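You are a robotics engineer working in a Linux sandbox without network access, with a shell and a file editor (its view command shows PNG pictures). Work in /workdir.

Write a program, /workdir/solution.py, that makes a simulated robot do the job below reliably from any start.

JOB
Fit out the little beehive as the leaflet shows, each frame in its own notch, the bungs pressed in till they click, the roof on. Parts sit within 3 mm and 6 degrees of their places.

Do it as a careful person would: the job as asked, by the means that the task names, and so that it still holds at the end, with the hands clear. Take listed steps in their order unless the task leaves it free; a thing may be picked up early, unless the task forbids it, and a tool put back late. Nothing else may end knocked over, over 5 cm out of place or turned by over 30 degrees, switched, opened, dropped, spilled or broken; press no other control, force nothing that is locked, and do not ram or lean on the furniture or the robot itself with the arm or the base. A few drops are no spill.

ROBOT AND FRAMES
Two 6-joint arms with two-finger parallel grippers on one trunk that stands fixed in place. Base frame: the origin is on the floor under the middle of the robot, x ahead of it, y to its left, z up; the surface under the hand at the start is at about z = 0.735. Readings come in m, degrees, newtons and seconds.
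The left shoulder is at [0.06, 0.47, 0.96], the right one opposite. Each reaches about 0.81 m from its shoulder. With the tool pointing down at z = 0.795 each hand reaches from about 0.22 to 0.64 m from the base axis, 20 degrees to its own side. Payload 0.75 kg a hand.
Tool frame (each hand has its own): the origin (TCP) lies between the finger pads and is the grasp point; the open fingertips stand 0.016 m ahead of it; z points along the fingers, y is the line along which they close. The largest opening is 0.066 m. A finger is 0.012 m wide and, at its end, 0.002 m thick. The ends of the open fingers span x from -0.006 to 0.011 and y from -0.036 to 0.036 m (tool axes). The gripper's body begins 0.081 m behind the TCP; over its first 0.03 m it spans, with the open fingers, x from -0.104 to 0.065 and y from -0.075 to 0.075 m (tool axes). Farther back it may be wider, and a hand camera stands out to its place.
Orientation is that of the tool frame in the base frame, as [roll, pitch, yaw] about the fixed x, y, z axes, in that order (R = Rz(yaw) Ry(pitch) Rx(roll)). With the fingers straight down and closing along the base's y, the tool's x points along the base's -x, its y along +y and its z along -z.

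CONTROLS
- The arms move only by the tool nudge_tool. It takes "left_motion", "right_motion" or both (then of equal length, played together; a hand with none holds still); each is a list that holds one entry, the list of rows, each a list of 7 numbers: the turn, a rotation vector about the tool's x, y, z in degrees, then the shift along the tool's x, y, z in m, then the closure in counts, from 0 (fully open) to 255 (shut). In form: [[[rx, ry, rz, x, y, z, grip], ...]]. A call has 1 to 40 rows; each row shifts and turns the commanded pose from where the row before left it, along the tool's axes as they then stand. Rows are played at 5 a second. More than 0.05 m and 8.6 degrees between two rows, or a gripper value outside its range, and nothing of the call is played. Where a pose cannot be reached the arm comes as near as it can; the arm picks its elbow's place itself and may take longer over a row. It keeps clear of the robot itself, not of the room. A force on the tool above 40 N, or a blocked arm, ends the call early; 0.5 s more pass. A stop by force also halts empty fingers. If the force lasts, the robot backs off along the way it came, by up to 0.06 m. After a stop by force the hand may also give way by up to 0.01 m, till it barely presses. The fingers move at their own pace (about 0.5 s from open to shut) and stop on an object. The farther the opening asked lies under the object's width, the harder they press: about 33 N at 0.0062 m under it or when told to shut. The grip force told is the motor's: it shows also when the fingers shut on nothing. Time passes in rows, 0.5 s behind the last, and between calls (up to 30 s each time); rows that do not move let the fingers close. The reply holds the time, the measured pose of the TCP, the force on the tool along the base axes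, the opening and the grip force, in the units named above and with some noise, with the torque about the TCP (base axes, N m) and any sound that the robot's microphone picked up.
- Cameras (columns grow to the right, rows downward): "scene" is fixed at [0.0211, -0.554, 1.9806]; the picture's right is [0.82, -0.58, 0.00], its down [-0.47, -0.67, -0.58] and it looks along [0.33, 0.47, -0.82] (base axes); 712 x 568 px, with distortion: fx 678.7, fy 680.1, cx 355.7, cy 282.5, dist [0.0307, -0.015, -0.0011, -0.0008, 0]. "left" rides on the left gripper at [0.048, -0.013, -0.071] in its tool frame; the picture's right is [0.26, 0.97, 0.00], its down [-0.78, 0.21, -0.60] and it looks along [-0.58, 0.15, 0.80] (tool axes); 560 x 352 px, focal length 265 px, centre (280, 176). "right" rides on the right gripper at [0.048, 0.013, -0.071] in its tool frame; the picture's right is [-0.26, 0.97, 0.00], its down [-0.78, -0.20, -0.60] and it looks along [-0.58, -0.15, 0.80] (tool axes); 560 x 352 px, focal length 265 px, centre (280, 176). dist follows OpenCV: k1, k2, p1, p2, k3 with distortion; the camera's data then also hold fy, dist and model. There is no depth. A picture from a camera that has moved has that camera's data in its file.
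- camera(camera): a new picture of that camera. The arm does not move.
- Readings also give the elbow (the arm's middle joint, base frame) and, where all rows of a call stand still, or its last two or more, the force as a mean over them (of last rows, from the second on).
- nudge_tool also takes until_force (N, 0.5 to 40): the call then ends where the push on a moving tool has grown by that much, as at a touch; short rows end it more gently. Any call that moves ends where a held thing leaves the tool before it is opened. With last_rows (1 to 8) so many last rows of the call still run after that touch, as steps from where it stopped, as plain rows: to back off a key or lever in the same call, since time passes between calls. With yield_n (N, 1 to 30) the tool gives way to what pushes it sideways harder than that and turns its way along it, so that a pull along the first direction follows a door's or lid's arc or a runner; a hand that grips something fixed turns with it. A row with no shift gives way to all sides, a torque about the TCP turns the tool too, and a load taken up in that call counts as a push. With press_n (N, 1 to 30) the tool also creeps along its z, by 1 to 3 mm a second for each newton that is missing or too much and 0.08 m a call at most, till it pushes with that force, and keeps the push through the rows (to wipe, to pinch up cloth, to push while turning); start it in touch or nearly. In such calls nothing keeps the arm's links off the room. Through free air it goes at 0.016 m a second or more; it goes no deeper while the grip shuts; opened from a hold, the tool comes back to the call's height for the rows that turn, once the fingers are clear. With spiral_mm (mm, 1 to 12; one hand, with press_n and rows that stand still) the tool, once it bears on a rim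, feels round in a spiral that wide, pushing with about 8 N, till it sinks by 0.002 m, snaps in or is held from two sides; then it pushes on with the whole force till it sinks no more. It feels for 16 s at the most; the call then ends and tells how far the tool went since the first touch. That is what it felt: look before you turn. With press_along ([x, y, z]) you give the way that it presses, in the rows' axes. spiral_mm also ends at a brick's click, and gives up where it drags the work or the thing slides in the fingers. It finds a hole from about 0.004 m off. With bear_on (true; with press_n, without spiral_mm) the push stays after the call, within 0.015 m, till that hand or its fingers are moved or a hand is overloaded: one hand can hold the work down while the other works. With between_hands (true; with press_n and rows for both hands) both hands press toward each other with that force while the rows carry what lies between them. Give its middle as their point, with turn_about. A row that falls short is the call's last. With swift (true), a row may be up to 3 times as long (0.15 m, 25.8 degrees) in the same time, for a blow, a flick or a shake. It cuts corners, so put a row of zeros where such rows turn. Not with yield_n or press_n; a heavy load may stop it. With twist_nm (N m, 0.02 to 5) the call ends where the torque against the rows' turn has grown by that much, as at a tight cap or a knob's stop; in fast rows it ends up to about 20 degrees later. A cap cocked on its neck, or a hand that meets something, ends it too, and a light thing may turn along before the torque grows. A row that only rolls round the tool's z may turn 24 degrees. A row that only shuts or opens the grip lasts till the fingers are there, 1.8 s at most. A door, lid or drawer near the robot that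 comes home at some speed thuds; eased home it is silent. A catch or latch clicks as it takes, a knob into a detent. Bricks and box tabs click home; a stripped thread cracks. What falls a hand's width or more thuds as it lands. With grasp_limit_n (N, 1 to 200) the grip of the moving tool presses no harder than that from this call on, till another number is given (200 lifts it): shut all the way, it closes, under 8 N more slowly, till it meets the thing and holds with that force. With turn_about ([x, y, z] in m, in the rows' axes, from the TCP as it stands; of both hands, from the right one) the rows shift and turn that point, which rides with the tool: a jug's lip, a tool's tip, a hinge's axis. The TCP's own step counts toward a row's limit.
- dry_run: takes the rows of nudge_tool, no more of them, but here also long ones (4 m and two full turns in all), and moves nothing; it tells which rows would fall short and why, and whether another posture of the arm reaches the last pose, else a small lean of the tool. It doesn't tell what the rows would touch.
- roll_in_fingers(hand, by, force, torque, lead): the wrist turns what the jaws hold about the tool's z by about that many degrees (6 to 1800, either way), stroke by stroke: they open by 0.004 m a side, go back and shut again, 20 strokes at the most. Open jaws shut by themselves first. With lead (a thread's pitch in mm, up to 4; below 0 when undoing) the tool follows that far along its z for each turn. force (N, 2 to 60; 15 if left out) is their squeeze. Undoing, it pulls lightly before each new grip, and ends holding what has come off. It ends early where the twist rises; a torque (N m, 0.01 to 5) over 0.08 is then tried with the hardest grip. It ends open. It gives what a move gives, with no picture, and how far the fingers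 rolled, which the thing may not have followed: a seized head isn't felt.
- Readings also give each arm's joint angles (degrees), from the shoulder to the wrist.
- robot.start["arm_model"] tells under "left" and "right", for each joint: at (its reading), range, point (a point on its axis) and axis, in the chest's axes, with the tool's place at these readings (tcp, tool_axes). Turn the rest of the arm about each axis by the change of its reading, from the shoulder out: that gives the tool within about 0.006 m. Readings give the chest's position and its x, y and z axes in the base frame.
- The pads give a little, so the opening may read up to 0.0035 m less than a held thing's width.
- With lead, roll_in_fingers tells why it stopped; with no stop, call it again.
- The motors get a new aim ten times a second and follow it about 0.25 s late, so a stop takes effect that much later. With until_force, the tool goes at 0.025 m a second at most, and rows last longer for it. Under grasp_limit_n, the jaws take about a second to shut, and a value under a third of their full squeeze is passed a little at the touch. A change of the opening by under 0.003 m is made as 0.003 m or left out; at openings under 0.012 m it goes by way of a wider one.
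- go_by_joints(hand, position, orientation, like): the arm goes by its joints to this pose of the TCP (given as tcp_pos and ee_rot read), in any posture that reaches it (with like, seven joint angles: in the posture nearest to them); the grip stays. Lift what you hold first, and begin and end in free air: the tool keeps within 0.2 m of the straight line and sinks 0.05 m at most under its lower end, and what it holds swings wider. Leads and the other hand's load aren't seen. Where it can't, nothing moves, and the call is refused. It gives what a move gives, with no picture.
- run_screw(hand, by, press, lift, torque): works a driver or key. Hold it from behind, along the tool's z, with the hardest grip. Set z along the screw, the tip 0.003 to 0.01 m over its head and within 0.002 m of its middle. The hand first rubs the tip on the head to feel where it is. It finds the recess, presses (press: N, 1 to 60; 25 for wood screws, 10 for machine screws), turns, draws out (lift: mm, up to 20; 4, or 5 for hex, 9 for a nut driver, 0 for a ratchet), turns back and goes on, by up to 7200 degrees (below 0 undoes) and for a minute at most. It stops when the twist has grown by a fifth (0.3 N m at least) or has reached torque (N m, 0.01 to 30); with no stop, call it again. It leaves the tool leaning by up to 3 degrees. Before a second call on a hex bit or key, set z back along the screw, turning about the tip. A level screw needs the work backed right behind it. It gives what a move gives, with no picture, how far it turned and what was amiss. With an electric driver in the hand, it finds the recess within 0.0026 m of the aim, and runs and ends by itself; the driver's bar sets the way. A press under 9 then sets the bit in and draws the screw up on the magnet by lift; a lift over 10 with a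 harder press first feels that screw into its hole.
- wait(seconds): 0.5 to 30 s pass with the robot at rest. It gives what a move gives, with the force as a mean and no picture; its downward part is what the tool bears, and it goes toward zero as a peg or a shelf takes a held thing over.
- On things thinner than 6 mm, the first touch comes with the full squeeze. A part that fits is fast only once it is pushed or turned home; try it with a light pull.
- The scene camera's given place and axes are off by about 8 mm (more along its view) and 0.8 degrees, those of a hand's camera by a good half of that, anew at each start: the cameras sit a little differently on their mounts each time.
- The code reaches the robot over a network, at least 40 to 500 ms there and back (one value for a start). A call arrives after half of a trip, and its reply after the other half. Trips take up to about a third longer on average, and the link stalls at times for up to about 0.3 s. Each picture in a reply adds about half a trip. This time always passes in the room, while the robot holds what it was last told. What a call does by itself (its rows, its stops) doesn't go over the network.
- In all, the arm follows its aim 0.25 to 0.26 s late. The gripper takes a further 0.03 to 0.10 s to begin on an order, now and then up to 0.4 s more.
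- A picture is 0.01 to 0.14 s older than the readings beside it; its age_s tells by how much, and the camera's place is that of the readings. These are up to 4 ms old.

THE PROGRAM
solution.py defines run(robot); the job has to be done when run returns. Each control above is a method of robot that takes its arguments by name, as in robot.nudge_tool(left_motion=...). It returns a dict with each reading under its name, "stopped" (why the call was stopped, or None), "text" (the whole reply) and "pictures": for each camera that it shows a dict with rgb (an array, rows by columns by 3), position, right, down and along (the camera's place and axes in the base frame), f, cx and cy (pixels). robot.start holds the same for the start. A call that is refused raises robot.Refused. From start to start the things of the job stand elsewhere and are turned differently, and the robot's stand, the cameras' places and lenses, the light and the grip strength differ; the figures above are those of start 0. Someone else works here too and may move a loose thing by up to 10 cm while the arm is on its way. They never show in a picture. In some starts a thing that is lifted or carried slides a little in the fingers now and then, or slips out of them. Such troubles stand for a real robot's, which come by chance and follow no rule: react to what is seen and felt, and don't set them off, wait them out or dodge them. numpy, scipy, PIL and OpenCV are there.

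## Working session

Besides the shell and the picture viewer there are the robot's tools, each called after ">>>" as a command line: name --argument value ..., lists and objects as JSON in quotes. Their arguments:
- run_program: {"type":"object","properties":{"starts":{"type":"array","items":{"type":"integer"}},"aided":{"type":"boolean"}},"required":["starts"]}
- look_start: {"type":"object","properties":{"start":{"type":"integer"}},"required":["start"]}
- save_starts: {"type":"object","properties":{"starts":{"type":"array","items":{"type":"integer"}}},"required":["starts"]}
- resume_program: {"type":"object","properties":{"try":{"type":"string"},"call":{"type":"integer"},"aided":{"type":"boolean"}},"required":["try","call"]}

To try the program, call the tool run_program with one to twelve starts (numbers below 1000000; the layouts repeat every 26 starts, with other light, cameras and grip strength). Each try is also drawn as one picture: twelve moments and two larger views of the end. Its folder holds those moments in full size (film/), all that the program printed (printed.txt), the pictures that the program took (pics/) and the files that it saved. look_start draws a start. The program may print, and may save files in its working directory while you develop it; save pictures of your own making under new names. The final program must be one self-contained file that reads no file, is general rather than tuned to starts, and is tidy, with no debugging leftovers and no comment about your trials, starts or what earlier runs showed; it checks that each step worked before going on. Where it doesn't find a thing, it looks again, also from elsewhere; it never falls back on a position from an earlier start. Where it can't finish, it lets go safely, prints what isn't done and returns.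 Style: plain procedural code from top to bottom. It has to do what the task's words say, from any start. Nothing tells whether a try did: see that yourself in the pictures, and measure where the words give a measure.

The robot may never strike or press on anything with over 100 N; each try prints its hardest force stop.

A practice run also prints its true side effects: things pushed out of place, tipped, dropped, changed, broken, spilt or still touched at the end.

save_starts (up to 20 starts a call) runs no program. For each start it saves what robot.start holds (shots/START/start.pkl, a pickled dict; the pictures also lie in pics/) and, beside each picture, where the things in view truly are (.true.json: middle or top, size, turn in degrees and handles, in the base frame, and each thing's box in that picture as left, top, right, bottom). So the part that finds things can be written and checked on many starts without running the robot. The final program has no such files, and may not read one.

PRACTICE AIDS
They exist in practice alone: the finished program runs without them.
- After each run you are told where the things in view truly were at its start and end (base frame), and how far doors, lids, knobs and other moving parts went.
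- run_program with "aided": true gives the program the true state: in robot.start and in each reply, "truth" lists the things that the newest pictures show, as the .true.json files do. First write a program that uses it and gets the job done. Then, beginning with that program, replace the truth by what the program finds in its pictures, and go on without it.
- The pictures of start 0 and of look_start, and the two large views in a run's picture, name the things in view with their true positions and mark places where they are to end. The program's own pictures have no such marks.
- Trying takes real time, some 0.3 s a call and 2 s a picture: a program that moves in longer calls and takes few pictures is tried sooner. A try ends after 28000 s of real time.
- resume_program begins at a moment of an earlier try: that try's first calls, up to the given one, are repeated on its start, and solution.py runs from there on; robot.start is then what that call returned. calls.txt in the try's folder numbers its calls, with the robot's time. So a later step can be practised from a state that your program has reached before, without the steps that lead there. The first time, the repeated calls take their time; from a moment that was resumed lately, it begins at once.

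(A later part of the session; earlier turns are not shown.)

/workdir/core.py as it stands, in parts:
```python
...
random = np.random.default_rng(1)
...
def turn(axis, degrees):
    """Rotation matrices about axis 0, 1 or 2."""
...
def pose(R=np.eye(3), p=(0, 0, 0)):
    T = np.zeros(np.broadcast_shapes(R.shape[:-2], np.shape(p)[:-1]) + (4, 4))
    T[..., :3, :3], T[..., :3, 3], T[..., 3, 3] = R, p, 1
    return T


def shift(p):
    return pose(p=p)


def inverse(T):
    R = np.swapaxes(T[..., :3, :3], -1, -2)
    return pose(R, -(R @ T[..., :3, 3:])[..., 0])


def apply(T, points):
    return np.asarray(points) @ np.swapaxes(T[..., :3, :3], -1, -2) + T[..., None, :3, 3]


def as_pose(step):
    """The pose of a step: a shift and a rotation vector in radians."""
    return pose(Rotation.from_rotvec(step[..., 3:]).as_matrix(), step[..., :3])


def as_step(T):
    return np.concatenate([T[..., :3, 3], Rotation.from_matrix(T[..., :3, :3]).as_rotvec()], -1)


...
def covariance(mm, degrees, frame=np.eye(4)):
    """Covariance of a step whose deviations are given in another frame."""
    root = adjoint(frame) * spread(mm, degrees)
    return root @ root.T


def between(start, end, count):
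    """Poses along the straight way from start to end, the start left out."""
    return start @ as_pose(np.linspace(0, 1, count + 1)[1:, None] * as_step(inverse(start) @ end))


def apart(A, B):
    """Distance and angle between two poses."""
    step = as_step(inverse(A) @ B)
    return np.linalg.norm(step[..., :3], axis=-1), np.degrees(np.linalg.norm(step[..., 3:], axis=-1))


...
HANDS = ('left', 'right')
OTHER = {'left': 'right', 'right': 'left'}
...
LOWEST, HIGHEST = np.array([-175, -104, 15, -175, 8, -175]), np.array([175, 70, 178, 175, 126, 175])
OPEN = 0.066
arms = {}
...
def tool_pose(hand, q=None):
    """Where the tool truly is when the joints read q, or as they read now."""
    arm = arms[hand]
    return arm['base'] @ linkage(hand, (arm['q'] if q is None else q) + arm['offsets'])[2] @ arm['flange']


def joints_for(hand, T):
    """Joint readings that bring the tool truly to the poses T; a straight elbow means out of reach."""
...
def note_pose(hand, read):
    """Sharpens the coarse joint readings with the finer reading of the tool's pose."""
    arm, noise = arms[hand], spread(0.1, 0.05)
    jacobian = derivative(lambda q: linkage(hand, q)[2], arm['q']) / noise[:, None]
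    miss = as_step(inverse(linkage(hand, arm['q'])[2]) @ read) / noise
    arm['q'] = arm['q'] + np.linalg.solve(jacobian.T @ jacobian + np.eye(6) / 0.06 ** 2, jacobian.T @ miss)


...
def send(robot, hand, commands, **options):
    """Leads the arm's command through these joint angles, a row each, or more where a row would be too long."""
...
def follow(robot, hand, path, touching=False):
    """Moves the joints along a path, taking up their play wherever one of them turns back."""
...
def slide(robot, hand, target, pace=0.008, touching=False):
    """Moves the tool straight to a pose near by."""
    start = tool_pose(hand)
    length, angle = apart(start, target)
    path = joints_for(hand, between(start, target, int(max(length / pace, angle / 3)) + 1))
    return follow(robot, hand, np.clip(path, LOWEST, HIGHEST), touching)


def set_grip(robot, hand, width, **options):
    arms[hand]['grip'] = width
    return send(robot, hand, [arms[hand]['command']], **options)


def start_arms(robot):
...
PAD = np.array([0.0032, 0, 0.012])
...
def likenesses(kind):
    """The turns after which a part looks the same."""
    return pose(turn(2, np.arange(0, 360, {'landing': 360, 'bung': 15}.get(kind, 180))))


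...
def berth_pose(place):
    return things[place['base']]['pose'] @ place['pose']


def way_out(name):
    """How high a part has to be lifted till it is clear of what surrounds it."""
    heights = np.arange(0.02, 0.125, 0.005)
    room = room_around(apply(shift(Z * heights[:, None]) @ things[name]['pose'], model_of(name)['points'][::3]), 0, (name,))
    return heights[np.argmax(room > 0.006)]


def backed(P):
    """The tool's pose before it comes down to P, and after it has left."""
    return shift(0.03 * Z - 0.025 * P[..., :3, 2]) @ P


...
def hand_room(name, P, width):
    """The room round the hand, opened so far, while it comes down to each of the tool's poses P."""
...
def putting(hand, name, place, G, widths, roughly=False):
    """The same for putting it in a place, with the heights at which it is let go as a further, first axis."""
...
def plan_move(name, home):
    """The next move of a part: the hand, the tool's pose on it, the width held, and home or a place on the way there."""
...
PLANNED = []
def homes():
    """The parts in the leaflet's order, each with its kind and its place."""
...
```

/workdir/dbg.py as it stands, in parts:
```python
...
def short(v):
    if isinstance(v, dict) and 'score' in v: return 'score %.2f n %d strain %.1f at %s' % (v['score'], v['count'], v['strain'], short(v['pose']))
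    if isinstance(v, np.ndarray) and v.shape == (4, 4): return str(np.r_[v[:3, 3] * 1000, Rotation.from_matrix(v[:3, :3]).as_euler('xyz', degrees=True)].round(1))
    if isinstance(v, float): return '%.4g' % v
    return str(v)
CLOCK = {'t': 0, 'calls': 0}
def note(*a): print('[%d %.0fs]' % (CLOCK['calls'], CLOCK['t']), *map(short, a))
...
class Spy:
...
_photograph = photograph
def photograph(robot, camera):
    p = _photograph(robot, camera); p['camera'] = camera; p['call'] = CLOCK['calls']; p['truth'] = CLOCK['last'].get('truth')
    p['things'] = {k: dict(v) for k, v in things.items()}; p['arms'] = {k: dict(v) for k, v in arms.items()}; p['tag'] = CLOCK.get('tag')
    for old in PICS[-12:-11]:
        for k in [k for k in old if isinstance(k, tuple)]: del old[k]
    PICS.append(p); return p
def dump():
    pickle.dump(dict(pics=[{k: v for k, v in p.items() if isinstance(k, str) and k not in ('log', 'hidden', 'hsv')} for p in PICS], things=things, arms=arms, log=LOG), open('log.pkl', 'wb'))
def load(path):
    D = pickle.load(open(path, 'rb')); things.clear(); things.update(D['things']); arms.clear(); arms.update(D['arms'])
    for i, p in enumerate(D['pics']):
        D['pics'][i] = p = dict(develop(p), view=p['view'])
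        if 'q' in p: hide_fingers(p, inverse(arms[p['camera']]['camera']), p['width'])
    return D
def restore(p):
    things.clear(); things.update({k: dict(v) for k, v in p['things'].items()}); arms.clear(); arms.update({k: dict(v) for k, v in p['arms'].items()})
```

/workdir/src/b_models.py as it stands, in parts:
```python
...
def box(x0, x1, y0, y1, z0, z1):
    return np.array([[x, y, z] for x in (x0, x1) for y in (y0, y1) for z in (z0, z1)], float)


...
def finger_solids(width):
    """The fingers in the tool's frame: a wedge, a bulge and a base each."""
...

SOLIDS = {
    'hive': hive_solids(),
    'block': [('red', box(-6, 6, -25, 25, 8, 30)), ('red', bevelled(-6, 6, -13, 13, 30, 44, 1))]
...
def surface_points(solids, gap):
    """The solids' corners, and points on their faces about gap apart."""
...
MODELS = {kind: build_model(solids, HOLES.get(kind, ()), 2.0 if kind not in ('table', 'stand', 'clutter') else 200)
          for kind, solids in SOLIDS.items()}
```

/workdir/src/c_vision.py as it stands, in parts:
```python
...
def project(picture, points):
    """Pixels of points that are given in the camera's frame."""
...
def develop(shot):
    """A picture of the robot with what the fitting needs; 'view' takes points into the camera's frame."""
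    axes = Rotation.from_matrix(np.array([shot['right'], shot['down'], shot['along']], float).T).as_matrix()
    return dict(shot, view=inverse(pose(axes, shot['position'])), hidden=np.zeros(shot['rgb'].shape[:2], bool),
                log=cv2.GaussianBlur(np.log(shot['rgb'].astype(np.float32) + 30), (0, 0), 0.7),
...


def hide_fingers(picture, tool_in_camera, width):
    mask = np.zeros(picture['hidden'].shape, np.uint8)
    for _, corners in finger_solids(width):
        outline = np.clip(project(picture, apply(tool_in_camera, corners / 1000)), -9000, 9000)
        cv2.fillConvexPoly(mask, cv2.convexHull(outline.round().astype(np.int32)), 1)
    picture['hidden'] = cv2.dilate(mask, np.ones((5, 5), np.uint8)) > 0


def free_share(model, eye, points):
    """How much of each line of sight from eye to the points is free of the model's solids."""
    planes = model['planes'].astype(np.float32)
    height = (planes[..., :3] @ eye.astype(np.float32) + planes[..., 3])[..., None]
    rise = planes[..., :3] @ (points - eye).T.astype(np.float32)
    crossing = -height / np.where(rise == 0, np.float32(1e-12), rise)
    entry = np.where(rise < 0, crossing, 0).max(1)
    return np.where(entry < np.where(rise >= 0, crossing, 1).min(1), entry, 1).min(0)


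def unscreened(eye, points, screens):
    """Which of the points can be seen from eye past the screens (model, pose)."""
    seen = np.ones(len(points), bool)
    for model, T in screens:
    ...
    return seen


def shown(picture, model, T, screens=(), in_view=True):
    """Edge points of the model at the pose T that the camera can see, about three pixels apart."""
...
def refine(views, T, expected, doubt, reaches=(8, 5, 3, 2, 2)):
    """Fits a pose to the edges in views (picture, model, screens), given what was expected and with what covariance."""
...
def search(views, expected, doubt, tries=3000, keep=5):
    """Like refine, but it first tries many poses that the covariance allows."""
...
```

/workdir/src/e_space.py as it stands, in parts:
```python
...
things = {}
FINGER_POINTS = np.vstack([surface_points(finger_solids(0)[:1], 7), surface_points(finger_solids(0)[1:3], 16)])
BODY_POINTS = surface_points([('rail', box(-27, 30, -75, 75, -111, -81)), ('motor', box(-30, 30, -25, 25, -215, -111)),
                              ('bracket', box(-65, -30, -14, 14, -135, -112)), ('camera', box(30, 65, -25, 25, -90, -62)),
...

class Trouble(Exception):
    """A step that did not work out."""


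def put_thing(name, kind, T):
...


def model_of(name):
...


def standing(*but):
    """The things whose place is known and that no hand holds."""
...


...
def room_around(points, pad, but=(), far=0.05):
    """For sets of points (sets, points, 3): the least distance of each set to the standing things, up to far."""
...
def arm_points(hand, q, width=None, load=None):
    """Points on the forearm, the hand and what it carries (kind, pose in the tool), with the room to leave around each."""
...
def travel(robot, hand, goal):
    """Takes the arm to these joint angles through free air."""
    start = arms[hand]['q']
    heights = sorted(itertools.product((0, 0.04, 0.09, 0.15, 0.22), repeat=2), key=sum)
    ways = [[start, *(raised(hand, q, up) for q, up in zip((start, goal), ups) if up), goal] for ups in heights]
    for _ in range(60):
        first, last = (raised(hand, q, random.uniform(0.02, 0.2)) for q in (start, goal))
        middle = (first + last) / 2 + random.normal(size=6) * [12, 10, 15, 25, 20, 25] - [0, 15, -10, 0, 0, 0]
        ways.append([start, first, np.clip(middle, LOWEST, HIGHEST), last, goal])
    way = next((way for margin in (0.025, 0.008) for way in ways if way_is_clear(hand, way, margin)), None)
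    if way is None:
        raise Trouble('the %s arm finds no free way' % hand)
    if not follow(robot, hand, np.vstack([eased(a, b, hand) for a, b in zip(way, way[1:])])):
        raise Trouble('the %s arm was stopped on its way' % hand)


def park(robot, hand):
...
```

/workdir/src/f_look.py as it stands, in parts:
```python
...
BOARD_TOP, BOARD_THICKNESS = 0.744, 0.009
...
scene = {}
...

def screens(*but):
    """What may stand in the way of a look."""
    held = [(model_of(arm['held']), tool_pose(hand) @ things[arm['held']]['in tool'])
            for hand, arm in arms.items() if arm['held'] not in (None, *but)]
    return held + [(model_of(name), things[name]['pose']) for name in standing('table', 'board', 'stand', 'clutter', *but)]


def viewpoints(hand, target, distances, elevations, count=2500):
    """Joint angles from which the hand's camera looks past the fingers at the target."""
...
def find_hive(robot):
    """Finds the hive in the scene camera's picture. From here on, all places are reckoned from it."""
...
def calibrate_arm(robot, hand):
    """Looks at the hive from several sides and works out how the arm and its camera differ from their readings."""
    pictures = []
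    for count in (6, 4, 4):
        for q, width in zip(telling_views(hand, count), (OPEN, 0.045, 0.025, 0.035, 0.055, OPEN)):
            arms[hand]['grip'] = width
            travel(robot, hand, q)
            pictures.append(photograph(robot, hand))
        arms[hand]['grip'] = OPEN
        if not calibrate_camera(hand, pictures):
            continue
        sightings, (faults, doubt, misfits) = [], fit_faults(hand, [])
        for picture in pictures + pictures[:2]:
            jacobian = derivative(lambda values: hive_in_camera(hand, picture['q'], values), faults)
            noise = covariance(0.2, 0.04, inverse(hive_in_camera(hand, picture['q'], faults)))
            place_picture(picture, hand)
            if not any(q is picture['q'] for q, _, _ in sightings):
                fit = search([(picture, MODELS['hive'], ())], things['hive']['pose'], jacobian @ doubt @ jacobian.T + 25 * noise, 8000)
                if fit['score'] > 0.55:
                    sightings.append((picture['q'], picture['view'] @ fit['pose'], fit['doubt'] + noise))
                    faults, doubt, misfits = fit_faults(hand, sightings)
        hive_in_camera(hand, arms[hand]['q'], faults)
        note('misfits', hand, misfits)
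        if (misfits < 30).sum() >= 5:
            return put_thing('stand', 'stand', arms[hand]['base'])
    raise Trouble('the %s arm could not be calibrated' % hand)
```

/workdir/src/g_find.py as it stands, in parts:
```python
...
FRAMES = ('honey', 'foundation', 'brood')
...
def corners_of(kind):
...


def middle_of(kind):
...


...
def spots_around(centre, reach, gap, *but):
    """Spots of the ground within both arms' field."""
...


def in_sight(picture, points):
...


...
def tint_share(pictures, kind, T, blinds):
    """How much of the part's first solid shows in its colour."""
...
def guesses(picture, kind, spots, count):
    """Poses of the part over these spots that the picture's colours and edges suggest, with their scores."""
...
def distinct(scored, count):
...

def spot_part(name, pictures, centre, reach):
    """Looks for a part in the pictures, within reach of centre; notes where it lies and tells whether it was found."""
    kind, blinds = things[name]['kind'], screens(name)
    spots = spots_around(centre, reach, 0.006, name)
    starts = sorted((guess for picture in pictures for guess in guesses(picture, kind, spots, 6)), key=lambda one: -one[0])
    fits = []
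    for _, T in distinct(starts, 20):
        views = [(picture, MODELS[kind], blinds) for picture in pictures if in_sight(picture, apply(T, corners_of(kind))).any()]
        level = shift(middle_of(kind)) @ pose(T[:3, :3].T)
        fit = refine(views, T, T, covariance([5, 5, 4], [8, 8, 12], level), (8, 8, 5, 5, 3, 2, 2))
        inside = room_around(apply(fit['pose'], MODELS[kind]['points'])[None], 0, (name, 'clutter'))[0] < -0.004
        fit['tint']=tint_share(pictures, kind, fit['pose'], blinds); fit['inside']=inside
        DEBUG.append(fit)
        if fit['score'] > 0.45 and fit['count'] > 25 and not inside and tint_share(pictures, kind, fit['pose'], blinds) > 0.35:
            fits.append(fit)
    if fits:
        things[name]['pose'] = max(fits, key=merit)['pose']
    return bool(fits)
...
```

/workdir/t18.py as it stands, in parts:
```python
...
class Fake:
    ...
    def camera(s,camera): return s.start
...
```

```bash
cd /workdir && python3 - <<'EOF'
import re
def sub(path, old, new, count=1):
    s=open(path).read(); assert old in s, (path, old); open(path,'w').write(s.replace(old,new))
def cut(path, a, b, new):
    s=open(path).read(); i=s.index(a); j=s.index(b,i) if b else len(s); open(path,'w').write(s[:i]+new+s[j:])
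sub('src/b_models.py', "SOLIDS = {\n", """HAND_BODY = [('rail', box(-27, 30, -75, 75, -111, -81)), ('motor', box(-30, 30, -25, 25, -215, -111)),
             ('bracket', box(-65, -30, -14, 14, -135, -112)), ('camera', box(30, 65, -25, 25, -90, -62)),
             ('block', apply(pose(turn(1, 25), [-82.5, 0, -104.6]), box(-22, 22, -22, 22, -30, 0)))]
SOLIDS = {
""")
cut('src/e_space.py', "BODY_POINTS = ", "class Trouble", "BODY_POINTS = surface_points(HAND_BODY, 22)\n\n\n")
cut('src/c_vision.py', "def hide_fingers(", "def free_share(", '''def mask_of(picture, solids, T):
    """The pixels that solids at the pose T cover."""
    mask = np.zeros(picture['rgb'].shape[:2], np.uint8)
    for _, corners in solids:
        local = apply(picture['view'] @ T, corners / 1000)
        if local[:, 2].max() > 0.01:
            cv2.fillConvexPoly(mask, cv2.convexHull(np.clip(project(picture, local), -9000, 9000).round().astype(np.int32)), 1)
    return cv2.dilate(mask, np.ones((5, 5), np.uint8)) > 0


''')
cut('src/f_look.py', "def photograph(", "def screens(", '''def photograph(robot, camera):
    picture = develop(robot.camera(camera=camera)['pictures'][camera])
    if camera in arms:
        arm = arms[camera]
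        note_pose(camera, inverse(arm['given_camera'] @ picture['view']))
        picture.update(q=arm['q'], width=arm['width'])
        place_picture(picture, camera)
    else:
        picture['view'] = scene.get('view', picture['view'])
    for hand, arm in arms.items():
        if hand != camera and (arm['held'] or camera == 'scene'):
            picture['hidden'] |= mask_of(picture, finger_solids(arm['width']) + HAND_BODY, tool_pose(hand))
    return picture


def place_picture(picture, hand):
    tool = tool_pose(hand, picture['q'])
    picture['view'] = inverse(tool @ arms[hand]['camera'])
    picture['hidden'] = mask_of(picture, finger_solids(picture['width']), tool)


''')
sub('src/f_look.py', "        note('misfits', hand, misfits)\n", "        note('misfits', hand, misfits)  #D\n")
sub('src/f_look.py', "            return put_thing('stand', 'stand', arms[hand]['base'])", "            arms[hand]['open view'] = pictures[0]\n            return put_thing('stand', 'stand', arms[hand]['base'])")
sub('dbg.py', "        if 'q' in p: hide_fingers(p, inverse(arms[p['camera']]['camera']), p['width'])", "        if 'q' in p: p['hidden'] = mask_of(p, finger_solids(p['width']), inverse(arms[p['camera']]['camera'] @ p['view']))")
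cut('src/g_find.py', "def spot_part(", None, '''def note_fit(name, fit):
    """Notes where a part lies, not sunk into what it lies on."""
    sunk = min(room_around(apply(fit['pose'], model_of(name)['points'])[None], 0, standing('table', 'board'))[0], 0)
    things[name].update(pose=shift(-sunk * Z) @ fit['pose'], doubt=fit['doubt'], last=fit['pose'][:3, 3])


def spot_part(name, pictures, centre, reach):
    """Looks for a part in the pictures, within reach of centre, and tells whether it was found."""
    kind, blinds = things[name]['kind'], screens(name)
    spots = spots_around(centre, reach, 0.006, name)
    starts = sorted((guess for picture in pictures for guess in guesses(picture, kind, spots, 6)), key=lambda one: -one[0])
    fits = []
    for _, T in distinct(starts, 20):
        views = [(picture, MODELS[kind], blinds) for picture in pictures if in_sight(picture, apply(T, corners_of(kind))).any()]
        level = shift(middle_of(kind)) @ pose(T[:3, :3].T)
        fit = refine(views, T, T, covariance([5, 5, 4], [8, 8, 12], level), (8, 8, 5, 5, 3, 2, 2))
        room = room_around(apply(fit['pose'], MODELS[kind]['points'])[None], 0, (name, 'clutter'))[0]
        if fit['score'] > 0.55 and fit['count'] > 60 and -0.004 < room < 0.005 and tint_share(pictures, kind, fit['pose'], blinds) > 0.35:
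            fits.append(fit)
    if fits:
        note_fit(name, max(fits, key=merit))
    note('spot', name, len(pictures), *([max(fits, key=merit)] if fits else ['NOT FOUND']))  #D
    return bool(fits)


def spot_held_frames(pictures):
    """Finds the frames and the excluder that stand in the holders of the parts board."""
    board = things['board']['pose']
    stands = [('honey', 'frame holder', board @ shift([0.078, y, 0])) for y in 0.187 + 0.052 * np.arange(5)]
    stands.append(('excluder', 'excluder holder', board @ shift([-0.1, -0.185, 0])))
    for number, (_, holder, T) in enumerate(stands):
        put_thing('holder %d' % number, holder, T)
    for number, (kind, _, T) in enumerate(stands):
        blinds = screens() + [(MODELS[other], U) for other, _, U in stands if U is not T]
        if kind in FRAMES:
            kind = max(FRAMES, key=lambda kind: 0.15 if kind == 'foundation' else tint_share(pictures, kind, T, blinds))
        fit = refine([(picture, MODELS[kind], blinds) for picture in pictures], T, T, covariance([2, 2, 1], 1.5), (5, 5, 3, 2, 2))
        names = [name for name, thing in things.items() if thing['kind'] == kind and thing['pose'] is None]
        note('holder', number, kind, fit)  #D
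        if names and fit['score'] > 0.5:
            note_fit(names[0], fit)


def free_hand(robot, hand):
    """Gets the other arm out of this one's way."""
    if not arms[OTHER[hand]]['held']:
        park(robot, OTHER[hand])


def seen_from(picture, points, blinds):
    eye = inverse(picture['view'])[:3, 3]
    seen = in_sight(picture, points) & (np.linalg.norm(points - eye, axis=1) < 0.42)
    seen[seen] = unscreened(eye, points[seen], blinds)
    return seen


def look_over(robot, points, pictures, count, distances=(0.24, 0.33)):
    """Adds pictures of those of the points that the pictures so far show least."""
    blinds, views = screens(), []
    for hand in HANDS:
        q = viewpoints(hand, points[random.integers(len(points), size=2500)], distances, (50, 85))
        q = q[tool_pose(hand, q)[:, 2, 3] > BOARD_TOP + 0.125][:200]
        for one in q[room_around(*arm_points(hand, q, OPEN)) > 0.02][:120]:
            picture = dict(arms[hand]['open view'], view=inverse(tool_pose(hand, one) @ arms[hand]['camera']))
            views.append((hand, one, seen_from(picture, points, blinds)))
    if not views:
        return pictures
    wanted, chosen = 0.3 ** sum((seen_from(picture, points, blinds) for picture in pictures if 'q' in picture), np.zeros(len(points))), []
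    for _ in range(count):
        chosen.append(max(views, key=lambda view: view[2] @ wanted * (1 - np.abs(view[1] - arms[view[0]]['q']).sum() / 3000)))
        wanted = wanted * 0.3 ** chosen[-1][2]
    for hand, q, _ in sorted(chosen, key=lambda view: (view[0], view[1][5])):
        free_hand(robot, hand)
        arms[hand]['grip'] = OPEN
        travel(robot, hand, q)
        pictures = pictures + [photograph(robot, hand)]
    return pictures


def missing():
    order = ('roof', 'feeder', 'crown', *FRAMES, 'excluder', 'landing', 'block', 'bung')
    return sorted((name for name, thing in things.items() if thing['pose'] is None), key=lambda name: order.index(things[name]['kind']))


def survey(robot, picture):
    """Looks over the whole table and finds the parts."""
    centre = things['hive']['pose'][:3, 3] - 0.1 * X
    spots = spots_around(centre, 0.52, 0.03)
    spots = spots[spots[:, 2] < BOARD_TOP + 0.005]
    pictures = look_over(robot, spots + 0.02 * Z, [picture], 8)
    spot_held_frames(pictures)
    for count in (0, 4, 4):
        if missing():
            pictures = look_over(robot, spots + 0.01 * Z, pictures, count)
        for name in missing():
            spot_part(name, pictures, centre, 1)
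    del things['clutter']


def look_for(robot, name):
    """Finds a part anew, near its last place first."""
    centre, pictures = things[name].get('last', things['hive']['pose'][:3, 3]), []
    for reach, count in ((0.14, 2), (0.14, 2), (0.3, 4), (1, 8)):
        spots = spots_around(centre, reach, reach ** 0.5 / 25)
        pictures = look_over(robot, spots + 0.015 * Z, pictures, count)
        if spot_part(name, pictures, centre, reach):
            return
    raise Trouble('the %s was not found' % name)


def sight(picture, name):
    """Fits a standing thing to one more picture."""
    thing = things[name]
    doubt = thing.get('doubt', 0) + covariance(1.2, 0.8, shift(middle_of(thing['kind'])))
    return search([(picture, model_of(name), screens(name))], thing['pose'], doubt, 500, 2)


def notice_changes(picture):
    """Forgets the places of the parts that the picture should show but does not."""
    for name in standing():
        if 'doubt' in things[name] and np.linalg.norm(apply(picture['view'], [things[name]['pose'][:3, 3]])) < 0.4:
            whole = len(shown(picture, model_of(name), things[name]['pose'], in_view=False))
            if len(shown(picture, model_of(name), things[name]['pose'], screens(name))) > max(25, 0.6 * whole):
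                if sight(picture, name)['score'] < 0.35:
                    note('GONE', name, sight(picture, name))  #D
                    things[name]['pose'] = None


def confirm(robot, name):
    """Makes sure of a part's place, and of those of its neighbours."""
    if things[name]['pose'] is not None:
        points = apply(things[name]['pose'], model_of(name)['points'] + 4 * model_of(name)['outward'])
        for picture in look_over(robot, points[::len(points) // 60 + 1], [], 1, (0.17, 0.26)):
            fit = sight(picture, name)
            note('confirm', name, fit)  #D
            if fit['score'] > 0.5 and fit['strain'] < 30:
                note_fit(name, fit)
                notice_changes(picture)
            else:
                things[name]['pose'] = None
    for other in missing():
        if other == name or things[other].pop('last seen', True):
            look_for(robot, other)
''')
EOF
cat > src/i_move.py <<'EOF'
# ---------------------------------------------------------------- taking and putting

def pad_of(T):
    return apply(T, [PAD])[0]


def creep(robot, hand, move, twist=np.zeros(3)):
    """Shifts the arm's command a little, and turns it about the pads."""
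    start = tool_pose(hand, arms[hand]['command'])
    target = shift(pad_of(start) + move) @ as_pose(np.r_[0, 0, 0, twist]) @ shift(-pad_of(start)) @ start
    if not send(robot, hand, joints_for(hand, between(start, target, int(np.linalg.norm(move) / 0.004) + 1))):
        raise Trouble('the %s arm was stopped' % hand)


def hover(robot, hand, P):
    """Goes straight to P and ends with the shoulder's play taken up downward, so that the tool can creep down from there."""
    start = tool_pose(hand)
    length, angle = apart(start, P)
    path = joints_for(hand, between(start, P, int(max(length / 0.008, angle / 3)) + 1))
    higher = path - np.outer(np.linspace(0, 1, len(path) + 1)[1:], [0, 1, 0, 0, 0, 0])
    if not follow(robot, hand, np.clip(np.vstack([higher, (higher[-1] + path[-1]) / 2, path[-1]]), LOWEST, HIGHEST)):
        raise Trouble('the %s arm was stopped' % hand)


def lower(robot, hand, goal, guided=False, pace=0.008):
    """Creeps down to goal, keeping the tool over it. Stops where the tool no longer follows; returns the height left."""
    owed, tries = 0, 0
    while tries < 5 and owed < 0.005:
        now = tool_pose(hand)
        error, twist = pad_of(goal) - pad_of(now), as_step(goal @ inverse(now))[3:]
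        TRACE.append(np.r_[error * 1000, np.degrees(np.linalg.norm(twist)), owed * 1000])  #D
        if error[2] > -0.0007:
            tries += 1
            if guided or np.hypot(*error[:2]) < 0.0005:
                break
        sideways = np.clip(0.5 * error[:2], -0.0005, 0.0005) if guided else 0.9 * error[:2]
        move = np.r_[sideways, np.clip(0.5 * error[2] - 0.0004, -pace, 0)]
        creep(robot, hand, move, twist * (not guided and np.linalg.norm(twist) > np.radians(0.6)))
        owed = max(0, owed + pad_of(tool_pose(hand))[2] - pad_of(now)[2] - move[2])
    trace()  #D
    return pad_of(tool_pose(hand))[2] - pad_of(goal)[2]


def opening_for(name, P, width, gaps):
    """The widest of these openings that has room."""
    return min(next((width + gap for gap in gaps if hand_room(name, P[None], width + gap)[0] > 0.002), width + gaps[-1]), OPEN)


def measure_held(picture, hand):
    """Finds how the part sits in the fingers."""
    name, tool = arms[hand]['held'], tool_pose(hand)
    thing = things[name]
    fits = [search([(picture, model_of(name), screens(name))], tool @ thing['in tool'],
                   covariance(mm, degrees, inverse(thing['in tool']) @ shift(PAD)))
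            for mm, degrees in (([1.5, 1, 1.5], [1.5, 3, 1.5]), ([6, 1.5, 6], [5, 15, 5]))]
    fit = max(fits, key=merit)
    note('held', name, 'score %.2f n %d' % (fit['score'], fit['count']), shift(-PAD) @ inverse(tool) @ fit['pose'] @ inverse(thing['in tool']) @ shift(PAD), 'width %.1f' % (arms[hand]['width'] * 1000))  #D
    if fit['score'] < 0.4:
        raise Trouble('the %s is not seen in the fingers' % name)
    thing['in tool'] = inverse(tool) @ fit['pose']


def take(robot, hand, name, P, width):
    """Grips a part with the tool at P and lifts it clear."""
    arm, thing = arms[hand], things[name]
    grasp = inverse(thing['pose']) @ P
    free_hand(robot, hand)
    arm['grip'] = opening_for(name, P, width, (0.022, 0.016, 0.012, 0.009, 0.007))
    travel(robot, hand, joints_for(hand, backed(P)))
    fit = sight(photograph(robot, hand), name)
    note('before', name, fit, inverse(thing['pose']) @ fit['pose'], 'opening', arm['grip'])  #D
    if fit['score'] < 0.45 or fit['strain'] > 30:
        thing['pose'] = None
        raise Trouble('the %s is no longer there' % name)
    note_fit(name, fit)
    P, lift = thing['pose'] @ grasp, way_out(name)
    hover(robot, hand, shift(0.012 * Z) @ P)
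    if lower(robot, hand, P) > 0.003:
        raise Trouble('the fingers did not get down to the %s' % name)
    set_grip(robot, hand, 0)
    note('closed', arm['width'], width)  #D
    if not -0.0045 < arm['width'] - width < 0.003:
        set_grip(robot, hand, opening_for(name, P, width, (0.016, 0.012, 0.007)))
        raise Trouble('the fingers did not close on the %s' % name)
    arm['held'], thing['in tool'], thing['width'] = name, inverse(tool_pose(hand)) @ thing['pose'], width
    if not slide(robot, hand, shift(lift * Z) @ tool_pose(hand), 0.006):
        raise Trouble('the %s did not come up' % name)
    measure_held(photograph(robot, hand), hand)


def aim(robot, hand, place, seat):
    """Looks at the held part and at its place; returns the tool's pose that seats it."""
    name, base = arms[hand]['held'], things[place['base']]['pose']
    picture = photograph(robot, hand)
    measure_held(picture, hand)
    if place['base'] != 'table':
        doubt = covariance(0.8, 0.25, inverse(picture['view'] @ base))
        fit = refine([(picture, model_of(place['base']), screens(place['base']))], base, base, doubt, (6, 4, 3, 2, 2))
        note('base', 'score %.2f n %d strain %.1f' % (fit['score'], fit['count'], fit['strain']), inverse(base @ seat) @ fit['pose'] @ seat)  #D
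        if fit['score'] > 0.45:
            base = fit['pose']
    return base @ seat @ inverse(things[name]['in tool'])


def let_go(robot, hand):
    """Opens the fingers as far as there is room and draws the hand back."""
    arm, P = arms[hand], tool_pose(hand)
    name = arm['held']
    things[name].update(pose=P @ things[name]['in tool'], doubt=covariance(1, 1))
    set_grip(robot, hand, opening_for(name, P, things[name]['width'], (0.014, 0.01, 0.007, 0.005, 0.004)))
    arm['held'] = None
    path = np.concatenate([between(P, shift(0.012 * Z) @ P, 3), between(shift(0.012 * Z) @ P, backed(P), 4)])
    follow(robot, hand, np.clip(joints_for(hand, path), LOWEST, HIGHEST))


def put(robot, hand, place):
    """Carries the held part to a place and lets it go there."""
    name = arms[hand]['held']
    thing = things[name]
    _, _, cost = putting(hand, name, place, inverse(thing['in tool'])[None], np.array([thing['width']]))
    if not np.isfinite(cost).any():
        raise Trouble('the %s cannot be put down with this grip' % name)
    drop, like, _ = np.unravel_index(cost.argmin(), cost.shape)
    seat = place['pose'] @ likenesses(thing['kind'])[like]
    goal = things[place['base']]['pose'] @ seat @ inverse(thing['in tool'])
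    above = (place['gates'][0] + 0.008) * Z - place['lead'] * berth_pose(place)[:3, 0]
    travel(robot, hand, joints_for(hand, shift(above) @ goal))
    for gate in place['gates']:
        if gate != place['gates'][0]:
            lower(robot, hand, shift((gate + 0.006) * Z) @ goal)
        goal = aim(robot, hand, place, seat)
        if gate == place['gates'][0]:
            hover(robot, hand, shift(above - 0.002 * Z) @ goal)
        lower(robot, hand, shift((gate - 0.003) * Z) @ goal, pace=0.003)
    left = lower(robot, hand, shift(place['drops'][drop] * Z) @ goal, True, 0.003)
    note('seated', name, 'drop', place['drops'][drop], 'left %.1f' % (left * 1000))  #D
    let_go(robot, hand)
    thing['pose'] = things[place['base']]['pose'] @ seat
    picture = photograph(robot, hand)
    fit = search([(picture, model_of(name), screens(name))], thing['pose'], covariance([3, 3, 8], 4))
    note('after', name, 'score %.2f n %d' % (fit['score'], fit['count']), inverse(thing['pose']) @ fit['pose'])  #D
    note_fit(name, fit)
EOF
cat >> dbg.py <<'EOF'
TRACE = []
def trace():
    print('   lower', ' | '.join('%.1f %.1f %.1f r%.1f o%.0f' % tuple(t) for t in (TRACE if len(TRACE) < 9 else TRACE[:2] + TRACE[-6:])), '(%d)' % len(TRACE)); TRACE.clear()
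def checkpoint():
    slim = {h: dict(a, **{'open view': {k: v for k, v in a['open view'].items() if k in ('f', 'cx', 'cy', 'hidden')}}) for h, a in arms.items()}
    pickle.dump(dict(things=things, arms=slim, scene=scene), open('ck%d.pkl' % CLOCK['calls'], 'wb')); note('CHECKPOINT')
def resume(path):
    D = pickle.load(open(path, 'rb')); things.update(D['things']); arms.update(D['arms']); scene.update(D['scene']); CLOCK['calls'] = int(path.split('ck')[-1][:-4])
EOF
sed -i "s/p\['arms'\] = {k: dict(v) for k, v in arms.items()}/p['arms'] = {k: dict(v, **{'open view': None}) for k, v in arms.items()}/; s/things=things, arms=arms, log=LOG/things=things, arms={k: dict(v, **{'open view': None}) for k, v in arms.items()}, log=LOG/" dbg.py
cat > x4.py <<'EOF'
def run(robot):
    robot = Spy(robot)
    try:
        start_arms(robot)
        for h in HANDS: park(robot, h)
        picture = find_hive(robot)
        for h in HANDS:
            free_hand(robot, h); calibrate_arm(robot, h)
        for name, kind, _ in homes(): put_thing(name, kind, None)
        survey(robot, picture)
        for name, kind, home in homes()[:9]:
            checkpoint()
            for leg in range(2):
                confirm(robot, name)
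                hand, P, width, place = plan_move(name, home)
                note('PLAN', name, hand, PLANNED[0], P, place is home)
                take(robot, hand, name, P, width)
                put(robot, hand, place)
                if place is home: break
        checkpoint()
    finally:
        dump()
EOF
./mk.sh x4.py
```

```text
(no output)
```

>>> run_program --starts '[16]'

```text
start 16: the program crashed; ended at 410 s after 181 calls; force stops 0; side effects: none; picture: runs/020_start16/film.png
truly, at the start (base frame, m): mating hive box middle [0.526, 0.015, 0.802], turned -90.0 degrees; honey frame middle [0.633, 0.358, 0.785], turned -90.0 degrees; foundation frame middle [0.633, 0.202, 0.785], turned -90.0 degrees; brood frame middle [0.633, 0.41, 0.785], turned -90.0 degrees; foundation frame middle [0.633, 0.254, 0.785], turned -90.0 degrees; honey frame middle [0.633, 0.306, 0.785], turned -90.0 degrees; queen excluder middle [0.455, -0.17, 0.787], turned -90.0 degrees; frame feeder middle [0.455, -0.235, 0.786], turned -90.0 degrees; landing board middle [0.42, -0.36, 0.754], turned -90.0 degrees; entrance block middle [0.49, -0.37, 0.766], turned -90.0 degrees; crown board middle [0.419, 0.294, 0.757], turned -38.0 degrees; hive roof middle [0.623, -0.282, 0.773], turned -90.0 degrees; feed hole bung middle [0.485, -0.3, 0.755], turned -90.0 degrees; feed hole bung middle [0.36, -0.407, 0.746], turned 166.0 degrees; hive parts board middle [0.545, 0.015, 0.745], turned -90.0 degrees
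truly, at the end (base frame, m): mating hive box middle [0.526, 0.015, 0.802], turned -90.0 degrees; honey frame middle [0.633, 0.358, 0.785], turned -90.0 degrees; foundation frame middle [0.633, 0.202, 0.785], turned -90.0 degrees; brood frame middle [0.633, 0.41, 0.785], turned -90.0 degrees; foundation frame middle [0.633, 0.254, 0.785], turned -90.0 degrees; honey frame middle [0.554, -0.024, 0.814], turned -90.0 degrees; queen excluder middle [0.455, -0.17, 0.787], turned -90.0 degrees; frame feeder middle [0.455, -0.235, 0.786], turned -90.0 degrees; landing board middle [0.45, 0.016, 0.766], turned -90.0 degrees; entrance block middle [0.482, 0.015, 0.788], turned 90.0 degrees; crown board middle [0.419, 0.294, 0.757], turned -38.0 degrees; hive roof middle [0.592, -0.262, 0.773], turned -90.0 degrees; feed hole bung middle [0.485, -0.3, 0.755], turned -90.0 degrees; feed hole bung middle [0.36, -0.407, 0.746], turned 166.0 degrees; hive parts board middle [0.545, 0.015, 0.745], turned -90.0 degrees; beehive leaflet middle [0.82, 0.015, 0.868], turned -90.0 degrees
core 0.79 n 287 strain 0.2 at [628.7 302.7 744.2   0.7  -0.5  -0.7]
[127 343s] PLAN frame 5 left 7.344 [ 610.4  302.   824.6 -178.8  -55.5   -1.7] True
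[129 350s] before frame 5 score 0.93 n 318 strain 2.3 at [627.9 301.  744.8  -0.3   0.   -0.8] [-0.8 -1.7  0.3 -0.9  0.5 -0.1] opening 0.027
   lower 0.6 0.6 -10.4 r0.3 o0 | 0.3 -0.2 -4.2 r0.5 o0 | -1.0 -0.9 0.1 r0.3 o0 | -0.7 0.2 -0.1 r0.3 o1 | -1.0 0.4 -0.6 r0.5 o2 | -1.2 0.7 -1.0 r0.6 o3 | -1.6 1.3 -1.5 r0.7 o4 | -0.4 0.3 -0.1 r0.5 o4 (10)
[141 362s] closed 0.0173 0.018
[143 364s] held frame 5 score 0.93 n 235 [-1.4  1.7  1.2 -1.3  1.3 -2. ] width 17.1
[145 371s] held frame 5 score 0.90 n 232 [ 0.   0.  -0.2 -0.  -0.5 -0. ] width 17.1
[145 371s] base score 0.84 n 694 strain 0.1 [-0.  -0.   0.2  0.  -0.  -0. ]
   lower 0.6 -0.5 2.2 r0.7 o0 | 0.2 -0.3 0.4 r0.5 o2 (2)
   lower 0.2 -0.3 -62.7 r0.5 o0 | -0.6 0.1 -59.4 r0.1 o5 | 0.0 -0.6 -48.0 r0.2 o1 | 0.3 -1.0 -40.4 r0.2 o2 (4)
[152 379s] held frame 5 score 0.90 n 242 [ 0.1 -0.  -0.  -0.1 -0.3  0. ] width 17.1
[152 379s] base score 0.81 n 823 strain 0.2 [ 0.2  0.1  0.3 -0.  -0.   0. ]
   lower -0.2 -0.2 -47.9 r0.3 o0 | 0.7 0.8 -43.0 r0.2 o0 | 0.8 1.2 -40.2 r0.2 o0 | 1.0 1.1 -35.7 r0.4 o0 | 0.4 0.2 -31.2 r0.4 o0 | -0.0 0.5 -31.6 r0.4 o3 (6)
   lower -0.8 0.4 -38.2 r0.5 o0 | -0.7 -0.2 -35.3 r0.4 o0 | -0.1 -2.0 -7.1 r0.3 o0 | 1.0 -0.4 -3.3 r0.5 o0 | 1.1 0.0 -2.2 r0.3 o1 | 1.0 0.3 -1.9 r0.3 o2 | 1.0 0.8 -1.6 r0.2 o3 | 1.2 0.7 1.2 r0.3 o2 (15)
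[172 395s] seated frame 5 drop 0.012 left -1.2
[175 399s] after frame 5 score 0.95 n 263 [-0.2  0.5  2.5  0.4 -2.3  0.2]
[175 399s] CHECKPOINT
[177 402s] confirm frame 4 score 0.87 n 273 strain 0.8 at [627.4 197.9 744.9   0.6  -0.6  -0.7]
[177 402s] PLAN frame 4 left 3.943 [ 610.4  197.3  827.9 -179.3  -40.6   -1.2] True
[179 406s] before frame 4 score 0.92 n 273 strain 1.2 at [626.5 197.4 745.   -0.1   0.   -0.7] [-0.9 -0.6  0.1 -0.6  0.6 -0. ] opening 0.04
   lower -1.6 0.3 -13.2 r0.3 o0 (1)
Traceback (most recent call last):
  File "solution.py", line 1462, in run
    take(robot, hand, name, P, width)
    ~~~~^^^^^^^^^^^^^^^^^^^^^^^^^^^^^
  File "solution.py", line 1329, in take
    raise Trouble('the fingers did not get down to the %s' % name)
<run_path>.Trouble: the fingers did not get down to the frame 4
```

```bash
cd /workdir && cut -c1-260 runs/020_start16/printed.txt | head -60; ls runs/020_start16
```

```text
[17 51s] misfits left [0.45 1.83 0.28 1.4  0.58 1.45]
[33 111s] misfits right [2.89 2.65 0.73 0.57 2.04 4.14]
[55 195s] holder 0 foundation score 0.73 n 518 strain 0.2 at [627.2 197.6 743.8   0.1  -0.3  -0.6]
[55 195s] holder 1 foundation score 0.77 n 378 strain 2.3 at [627.8 247.4 744.5  -1.4  -0.5  -0.9]
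[55 195s] holder 2 honey score 0.76 n 448 strain 0.9 at [628.5 302.6 744.    0.7  -0.4  -1. ]
[55 195s] holder 3 honey score 0.78 n 283 strain 0.3 at [629.1 353.6 744.1  -0.1  -0.5  -0.8]
[55 195s] holder 4 brood score 0.79 n 208 strain 0.3 at [628.6 405.9 743.8   0.    0.3  -0.2]
[55 195s] holder 5 excluder score 0.79 n 528 strain 0.4 at [ 445.1 -173.   743.5   -0.3    0.1   -0.5]
[55 195s] spot roof 9 score 0.77 n 1504 strain 0.3 at [ 612.3 -286.8  743.9    0.1   -0.1  179.4]
[55 195s] spot feeder 9 score 0.80 n 1470 strain 0.2 at [ 444.2 -237.5  744.1    0.4    0.2   -0.5]
[55 195s] spot crown board 9 score 0.81 n 2227 strain 1.3 at [415.1 291.9 742.5  -2.4  -2.6  51.5]
[55 195s] spot landing board 9 score 0.77 n 420 strain 0.4 at [ 408.3 -363.   744.9   -1.7    0.3   -0.2]
[55 195s] spot entrance block 9 score 0.68 n 340 strain 0.4 at [ 477.5 -374.1  745.3   -1.5    0.8   -0.5]
[55 195s] spot first bung 9 score 0.79 n 344 strain 0.4 at [ 473.1 -303.5  744.8   -0.5    3.5   -3.1]
[55 195s] spot second bung 9 score 0.83 n 173 strain 0.6 at [ 348.7 -409.4  734.9   -0.1   -2.7   -0. ]
[55 195s] CHECKPOINT
[57 219s] confirm entrance block score 0.76 n 162 strain 1.0 at [ 477.7 -373.8  744.7   -0.5    1.2   -0.4]
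[57 219s] PLAN entrance block right 4.163 [ 489.  -373.4  791.3 -179.4  -31.2  179.3] True
[59 226s] before entrance block score 0.81 n 148 strain 0.1 at [ 477.4 -373.8  744.6   -0.6    1.1   -0.5] [-0.3 -0.  -0.1 -0.1 -0.1 -0.1] opening 0.048
   lower -0.3 -2.0 -12.3 r0.4 o0 | 0.8 -1.9 -6.0 r0.4 o0 | 1.9 -0.1 -0.6 r0.6 o0 | 1.9 0.4 1.3 r0.7 o0 | 0.1 0.3 1.3 r0.4 o0 (5)
[65 234s] closed 0.0249 0.026
[67 236s] held entrance block score 0.88 n 86 [-0.3 -0.   0.3  0.5 -0.3 -0.5] width 24.9
[70 253s] held entrance block score 0.87 n 83 [-0.1  0.2  0.3 -0.1 -0.2 -0. ] width 24.9
[70 253s] base score 0.69 n 568 strain 1.5 [-0.4  0.4 -0.6  0.1  0.2 -0. ]
   lower 12.7 0.6 -9.7 r0.3 o0 | 5.0 -0.4 -3.3 r0.3 o0 | -0.1 0.5 -1.3 r0.2 o0 | -0.8 -0.2 -0.6 r0.2 o0 | -0.8 -0.4 -0.2 r0.2 o1 | -0.3 0.1 0.6 r0.3 o0 (6)
   lower -0.3 0.1 -19.4 r0.3 o0 | -0.9 -0.7 -19.5 r0.3 o3 | 0.1 0.2 -11.5 r0.2 o4 | 0.1 0.1 -7.9 r0.1 o3 | 0.5 -0.0 -4.4 r0.2 o3 | 0.5 0.1 -2.3 r0.0 o4 | 0.5 0.3 -0.7 r0.1 o4 | 0.5 0.3 -0.3 r0.1 o4 (10)
[85 266s] seated entrance block drop 0 left 0.3
[88 270s] after entrance block score 0.68 n 129 [-0.3 -0.   0.3 -0.1  0.9 -0.5]
[88 270s] CHECKPOINT
[91 280s] confirm landing board score 0.76 n 176 strain 0.3 at [ 408.5 -362.7  745.7   -1.5    0.1   -0.5]
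[91 280s] PLAN landing board right 4.076 [ 382.8 -361.9  766.4  177.6  -49.9    1.3] True
[94 290s] before landing board score 0.77 n 249 strain 1.2 at [ 408.5 -362.5  745.3   -0.3   -0.5   -0.8] [ 0.   0.2 -0.3  1.2 -0.6 -0.3] opening 0.058
   lower -3.1 0.1 -13.0 r0.6 o0 | -0.7 -0.5 -6.4 r0.8 o0 | 0.1 -1.9 -4.1 r0.4 o2 | 1.1 -0.0 -0.2 r0.4 o0 | 0.6 1.3 0.8 r0.4 o0 | -0.4 0.5 0.7 r0.3 o0 | -0.5 0.5 0.6 r0.3 o0 | -1.2 0.7 0.3 r0.1 o1 (8)
[104 301s] closed 0.035 0.036
[106 302s] held landing board score 0.86 n 184 [-0.1 -1.2  0.2 -0.1 -0.3  0.5] width 35.0
[108 310s] held landing board score 0.83 n 184 [ 0.2 -0.1 -0.2 -0.3  0.1 -0.1] width 35.0
[108 310s] base score 0.70 n 213 strain 0.9 [ 0.5 -0.3 -0.3 -0.1  0.  -0.1]
   lower -2.5 0.2 -10.2 r0.1 o0 | -1.7 1.3 -5.5 r0.2 o0 | 0.3 0.7 -1.0 r0.3 o0 | 0.2 -0.7 -0.4 r0.2 o1 | -0.0 -0.8 -0.6 r0.3 o1 | -0.0 -0.6 -0.1 r0.2 o2 | -0.3 -1.1 -0.4 r0.4 o2 | 0.2 -0.6 0.8 r0.4 o2 (9)
   lower 0.1 -0.5 -14.0 r0.4 o0 | -0.1 -0.6 -13.3 r0.6 o2 (2)
[120 320s] seated landing board drop 0 left 13.2
[123 323s] after landing board score 0.78 n 233 [-0.2  0.5  0.5  0.  -0.4 -0. ]
[123 323s] CHECKPOINT
[127 343s] confirm frame 5 score 0.79 n 287 strain 0.2 at [628.7 302.7 744.2   0.7  -0.5  -0.7]
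[127 343s] PLAN frame 5 left 7.344 [ 610.4  302.   824.6 -178.8  -55.5   -1.7] True
[129 350s] before frame 5 score 0.93 n 318 strain 2.3 at [627.9 301.  744.8  -0.3   0.   -0.8] [-0.8 -1.7  0.3 -0.9  0.5 -0.1] opening 0.027
   lower 0.6 0.6 -10.4 r0.3 o0 | 0.3 -0.2 -4.2 r0.5 o0 | -1.0 -0.9 0.1 r0.3 o0 | -0.7 0.2 -0.1 r0.3 o1 | -1.0 0.4 -0.6 r0.5 o2 | -1.2 0.7 -1.0 r0.6 o3 | -1.6 1.3 -1.5 r0.7 o4 | -0.4 0.3 -0.1 r0.5 o4 (10)
[141 362s] closed 0.0173 0.018
[143 364s] held frame 5 score 0.93 n 235 [-1.4  1.7  1.2 -1.3  1.3 -2. ] width 17.1
[145 371s] held frame 5 score 0.90 n 232 [ 0.   0.  -0.2 -0.  -0.5 -0. ] width 17.1
[145 371s] base score 0.84 n 694 strain 0.1 [-0.  -0.   0.2  0.  -0.  -0. ]
   lower 0.6 -0.5 2.2 r0.7 o0 | 0.2 -0.3 0.4 r0.5 o2 (2)
   lower 0.2 -0.3 -62.7 r0.5 o0 | -0.6 0.1 -59.4 r0.1 o5 | 0.0 -0.6 -48.0 r0.2 o1 | 0.3 -1.0 -40.4 r0.2 o2 (4)
[152 379s] held frame 5 score 0.90 n 242 [ 0.1 -0.  -0.  -0.1 -0.3  0. ] width 17.1
[152 379s] base score 0.81 n 823 strain 0.2 [ 0.2  0.1  0.3 -0.  -0.   0. ]
   lower -0.2 -0.2 -47.9 r0.3 o0 | 0.7 0.8 -43.0 r0.2 o0 | 0.8 1.2 -40.2 r0.2 o0 | 1.0 1.1 -35.7 r0.4 o0 | 0.4 0.2 -31.2 r0.4 o0 | -0.0 0.5 -31.6 r0.4 o3 (6)
   lower -0.8 0.4 -38.2 r0.5 o0 | -0.7 -0.2 -35.3 r0.4 o0 | -0.1 -2.0 -7.1 r0.3 o0 | 1.0 -0.4 -3.3 r0.5 o0 | 1.1 0.0 -2.2 r0.3 o1 | 1.0 0.3 -1.9 r0.3 o2 | 1.0 0.8 -1.6 r0.2 o3 | 1.2 0.7 1.2 r0.3 o2 (15)
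[172 395s] seated frame 5 drop 0.012 left -1.2
[175 399s] after frame 5 score 0.95 n 263 [-0.2  0.5  2.5  0.4 -2.3  0.2]
[175 399s] CHECKPOINT
[177 402s] confirm frame 4 score 0.87 n 273 strain 0.8 at [627.4 197.9 744.9   0.6  -0.6  -0.7]
calls.txt
ck123.pkl
ck175.pkl
ck55.pkl
ck88.pkl
film
film.png
log.pkl
pics
printed.txt
solution.py
```

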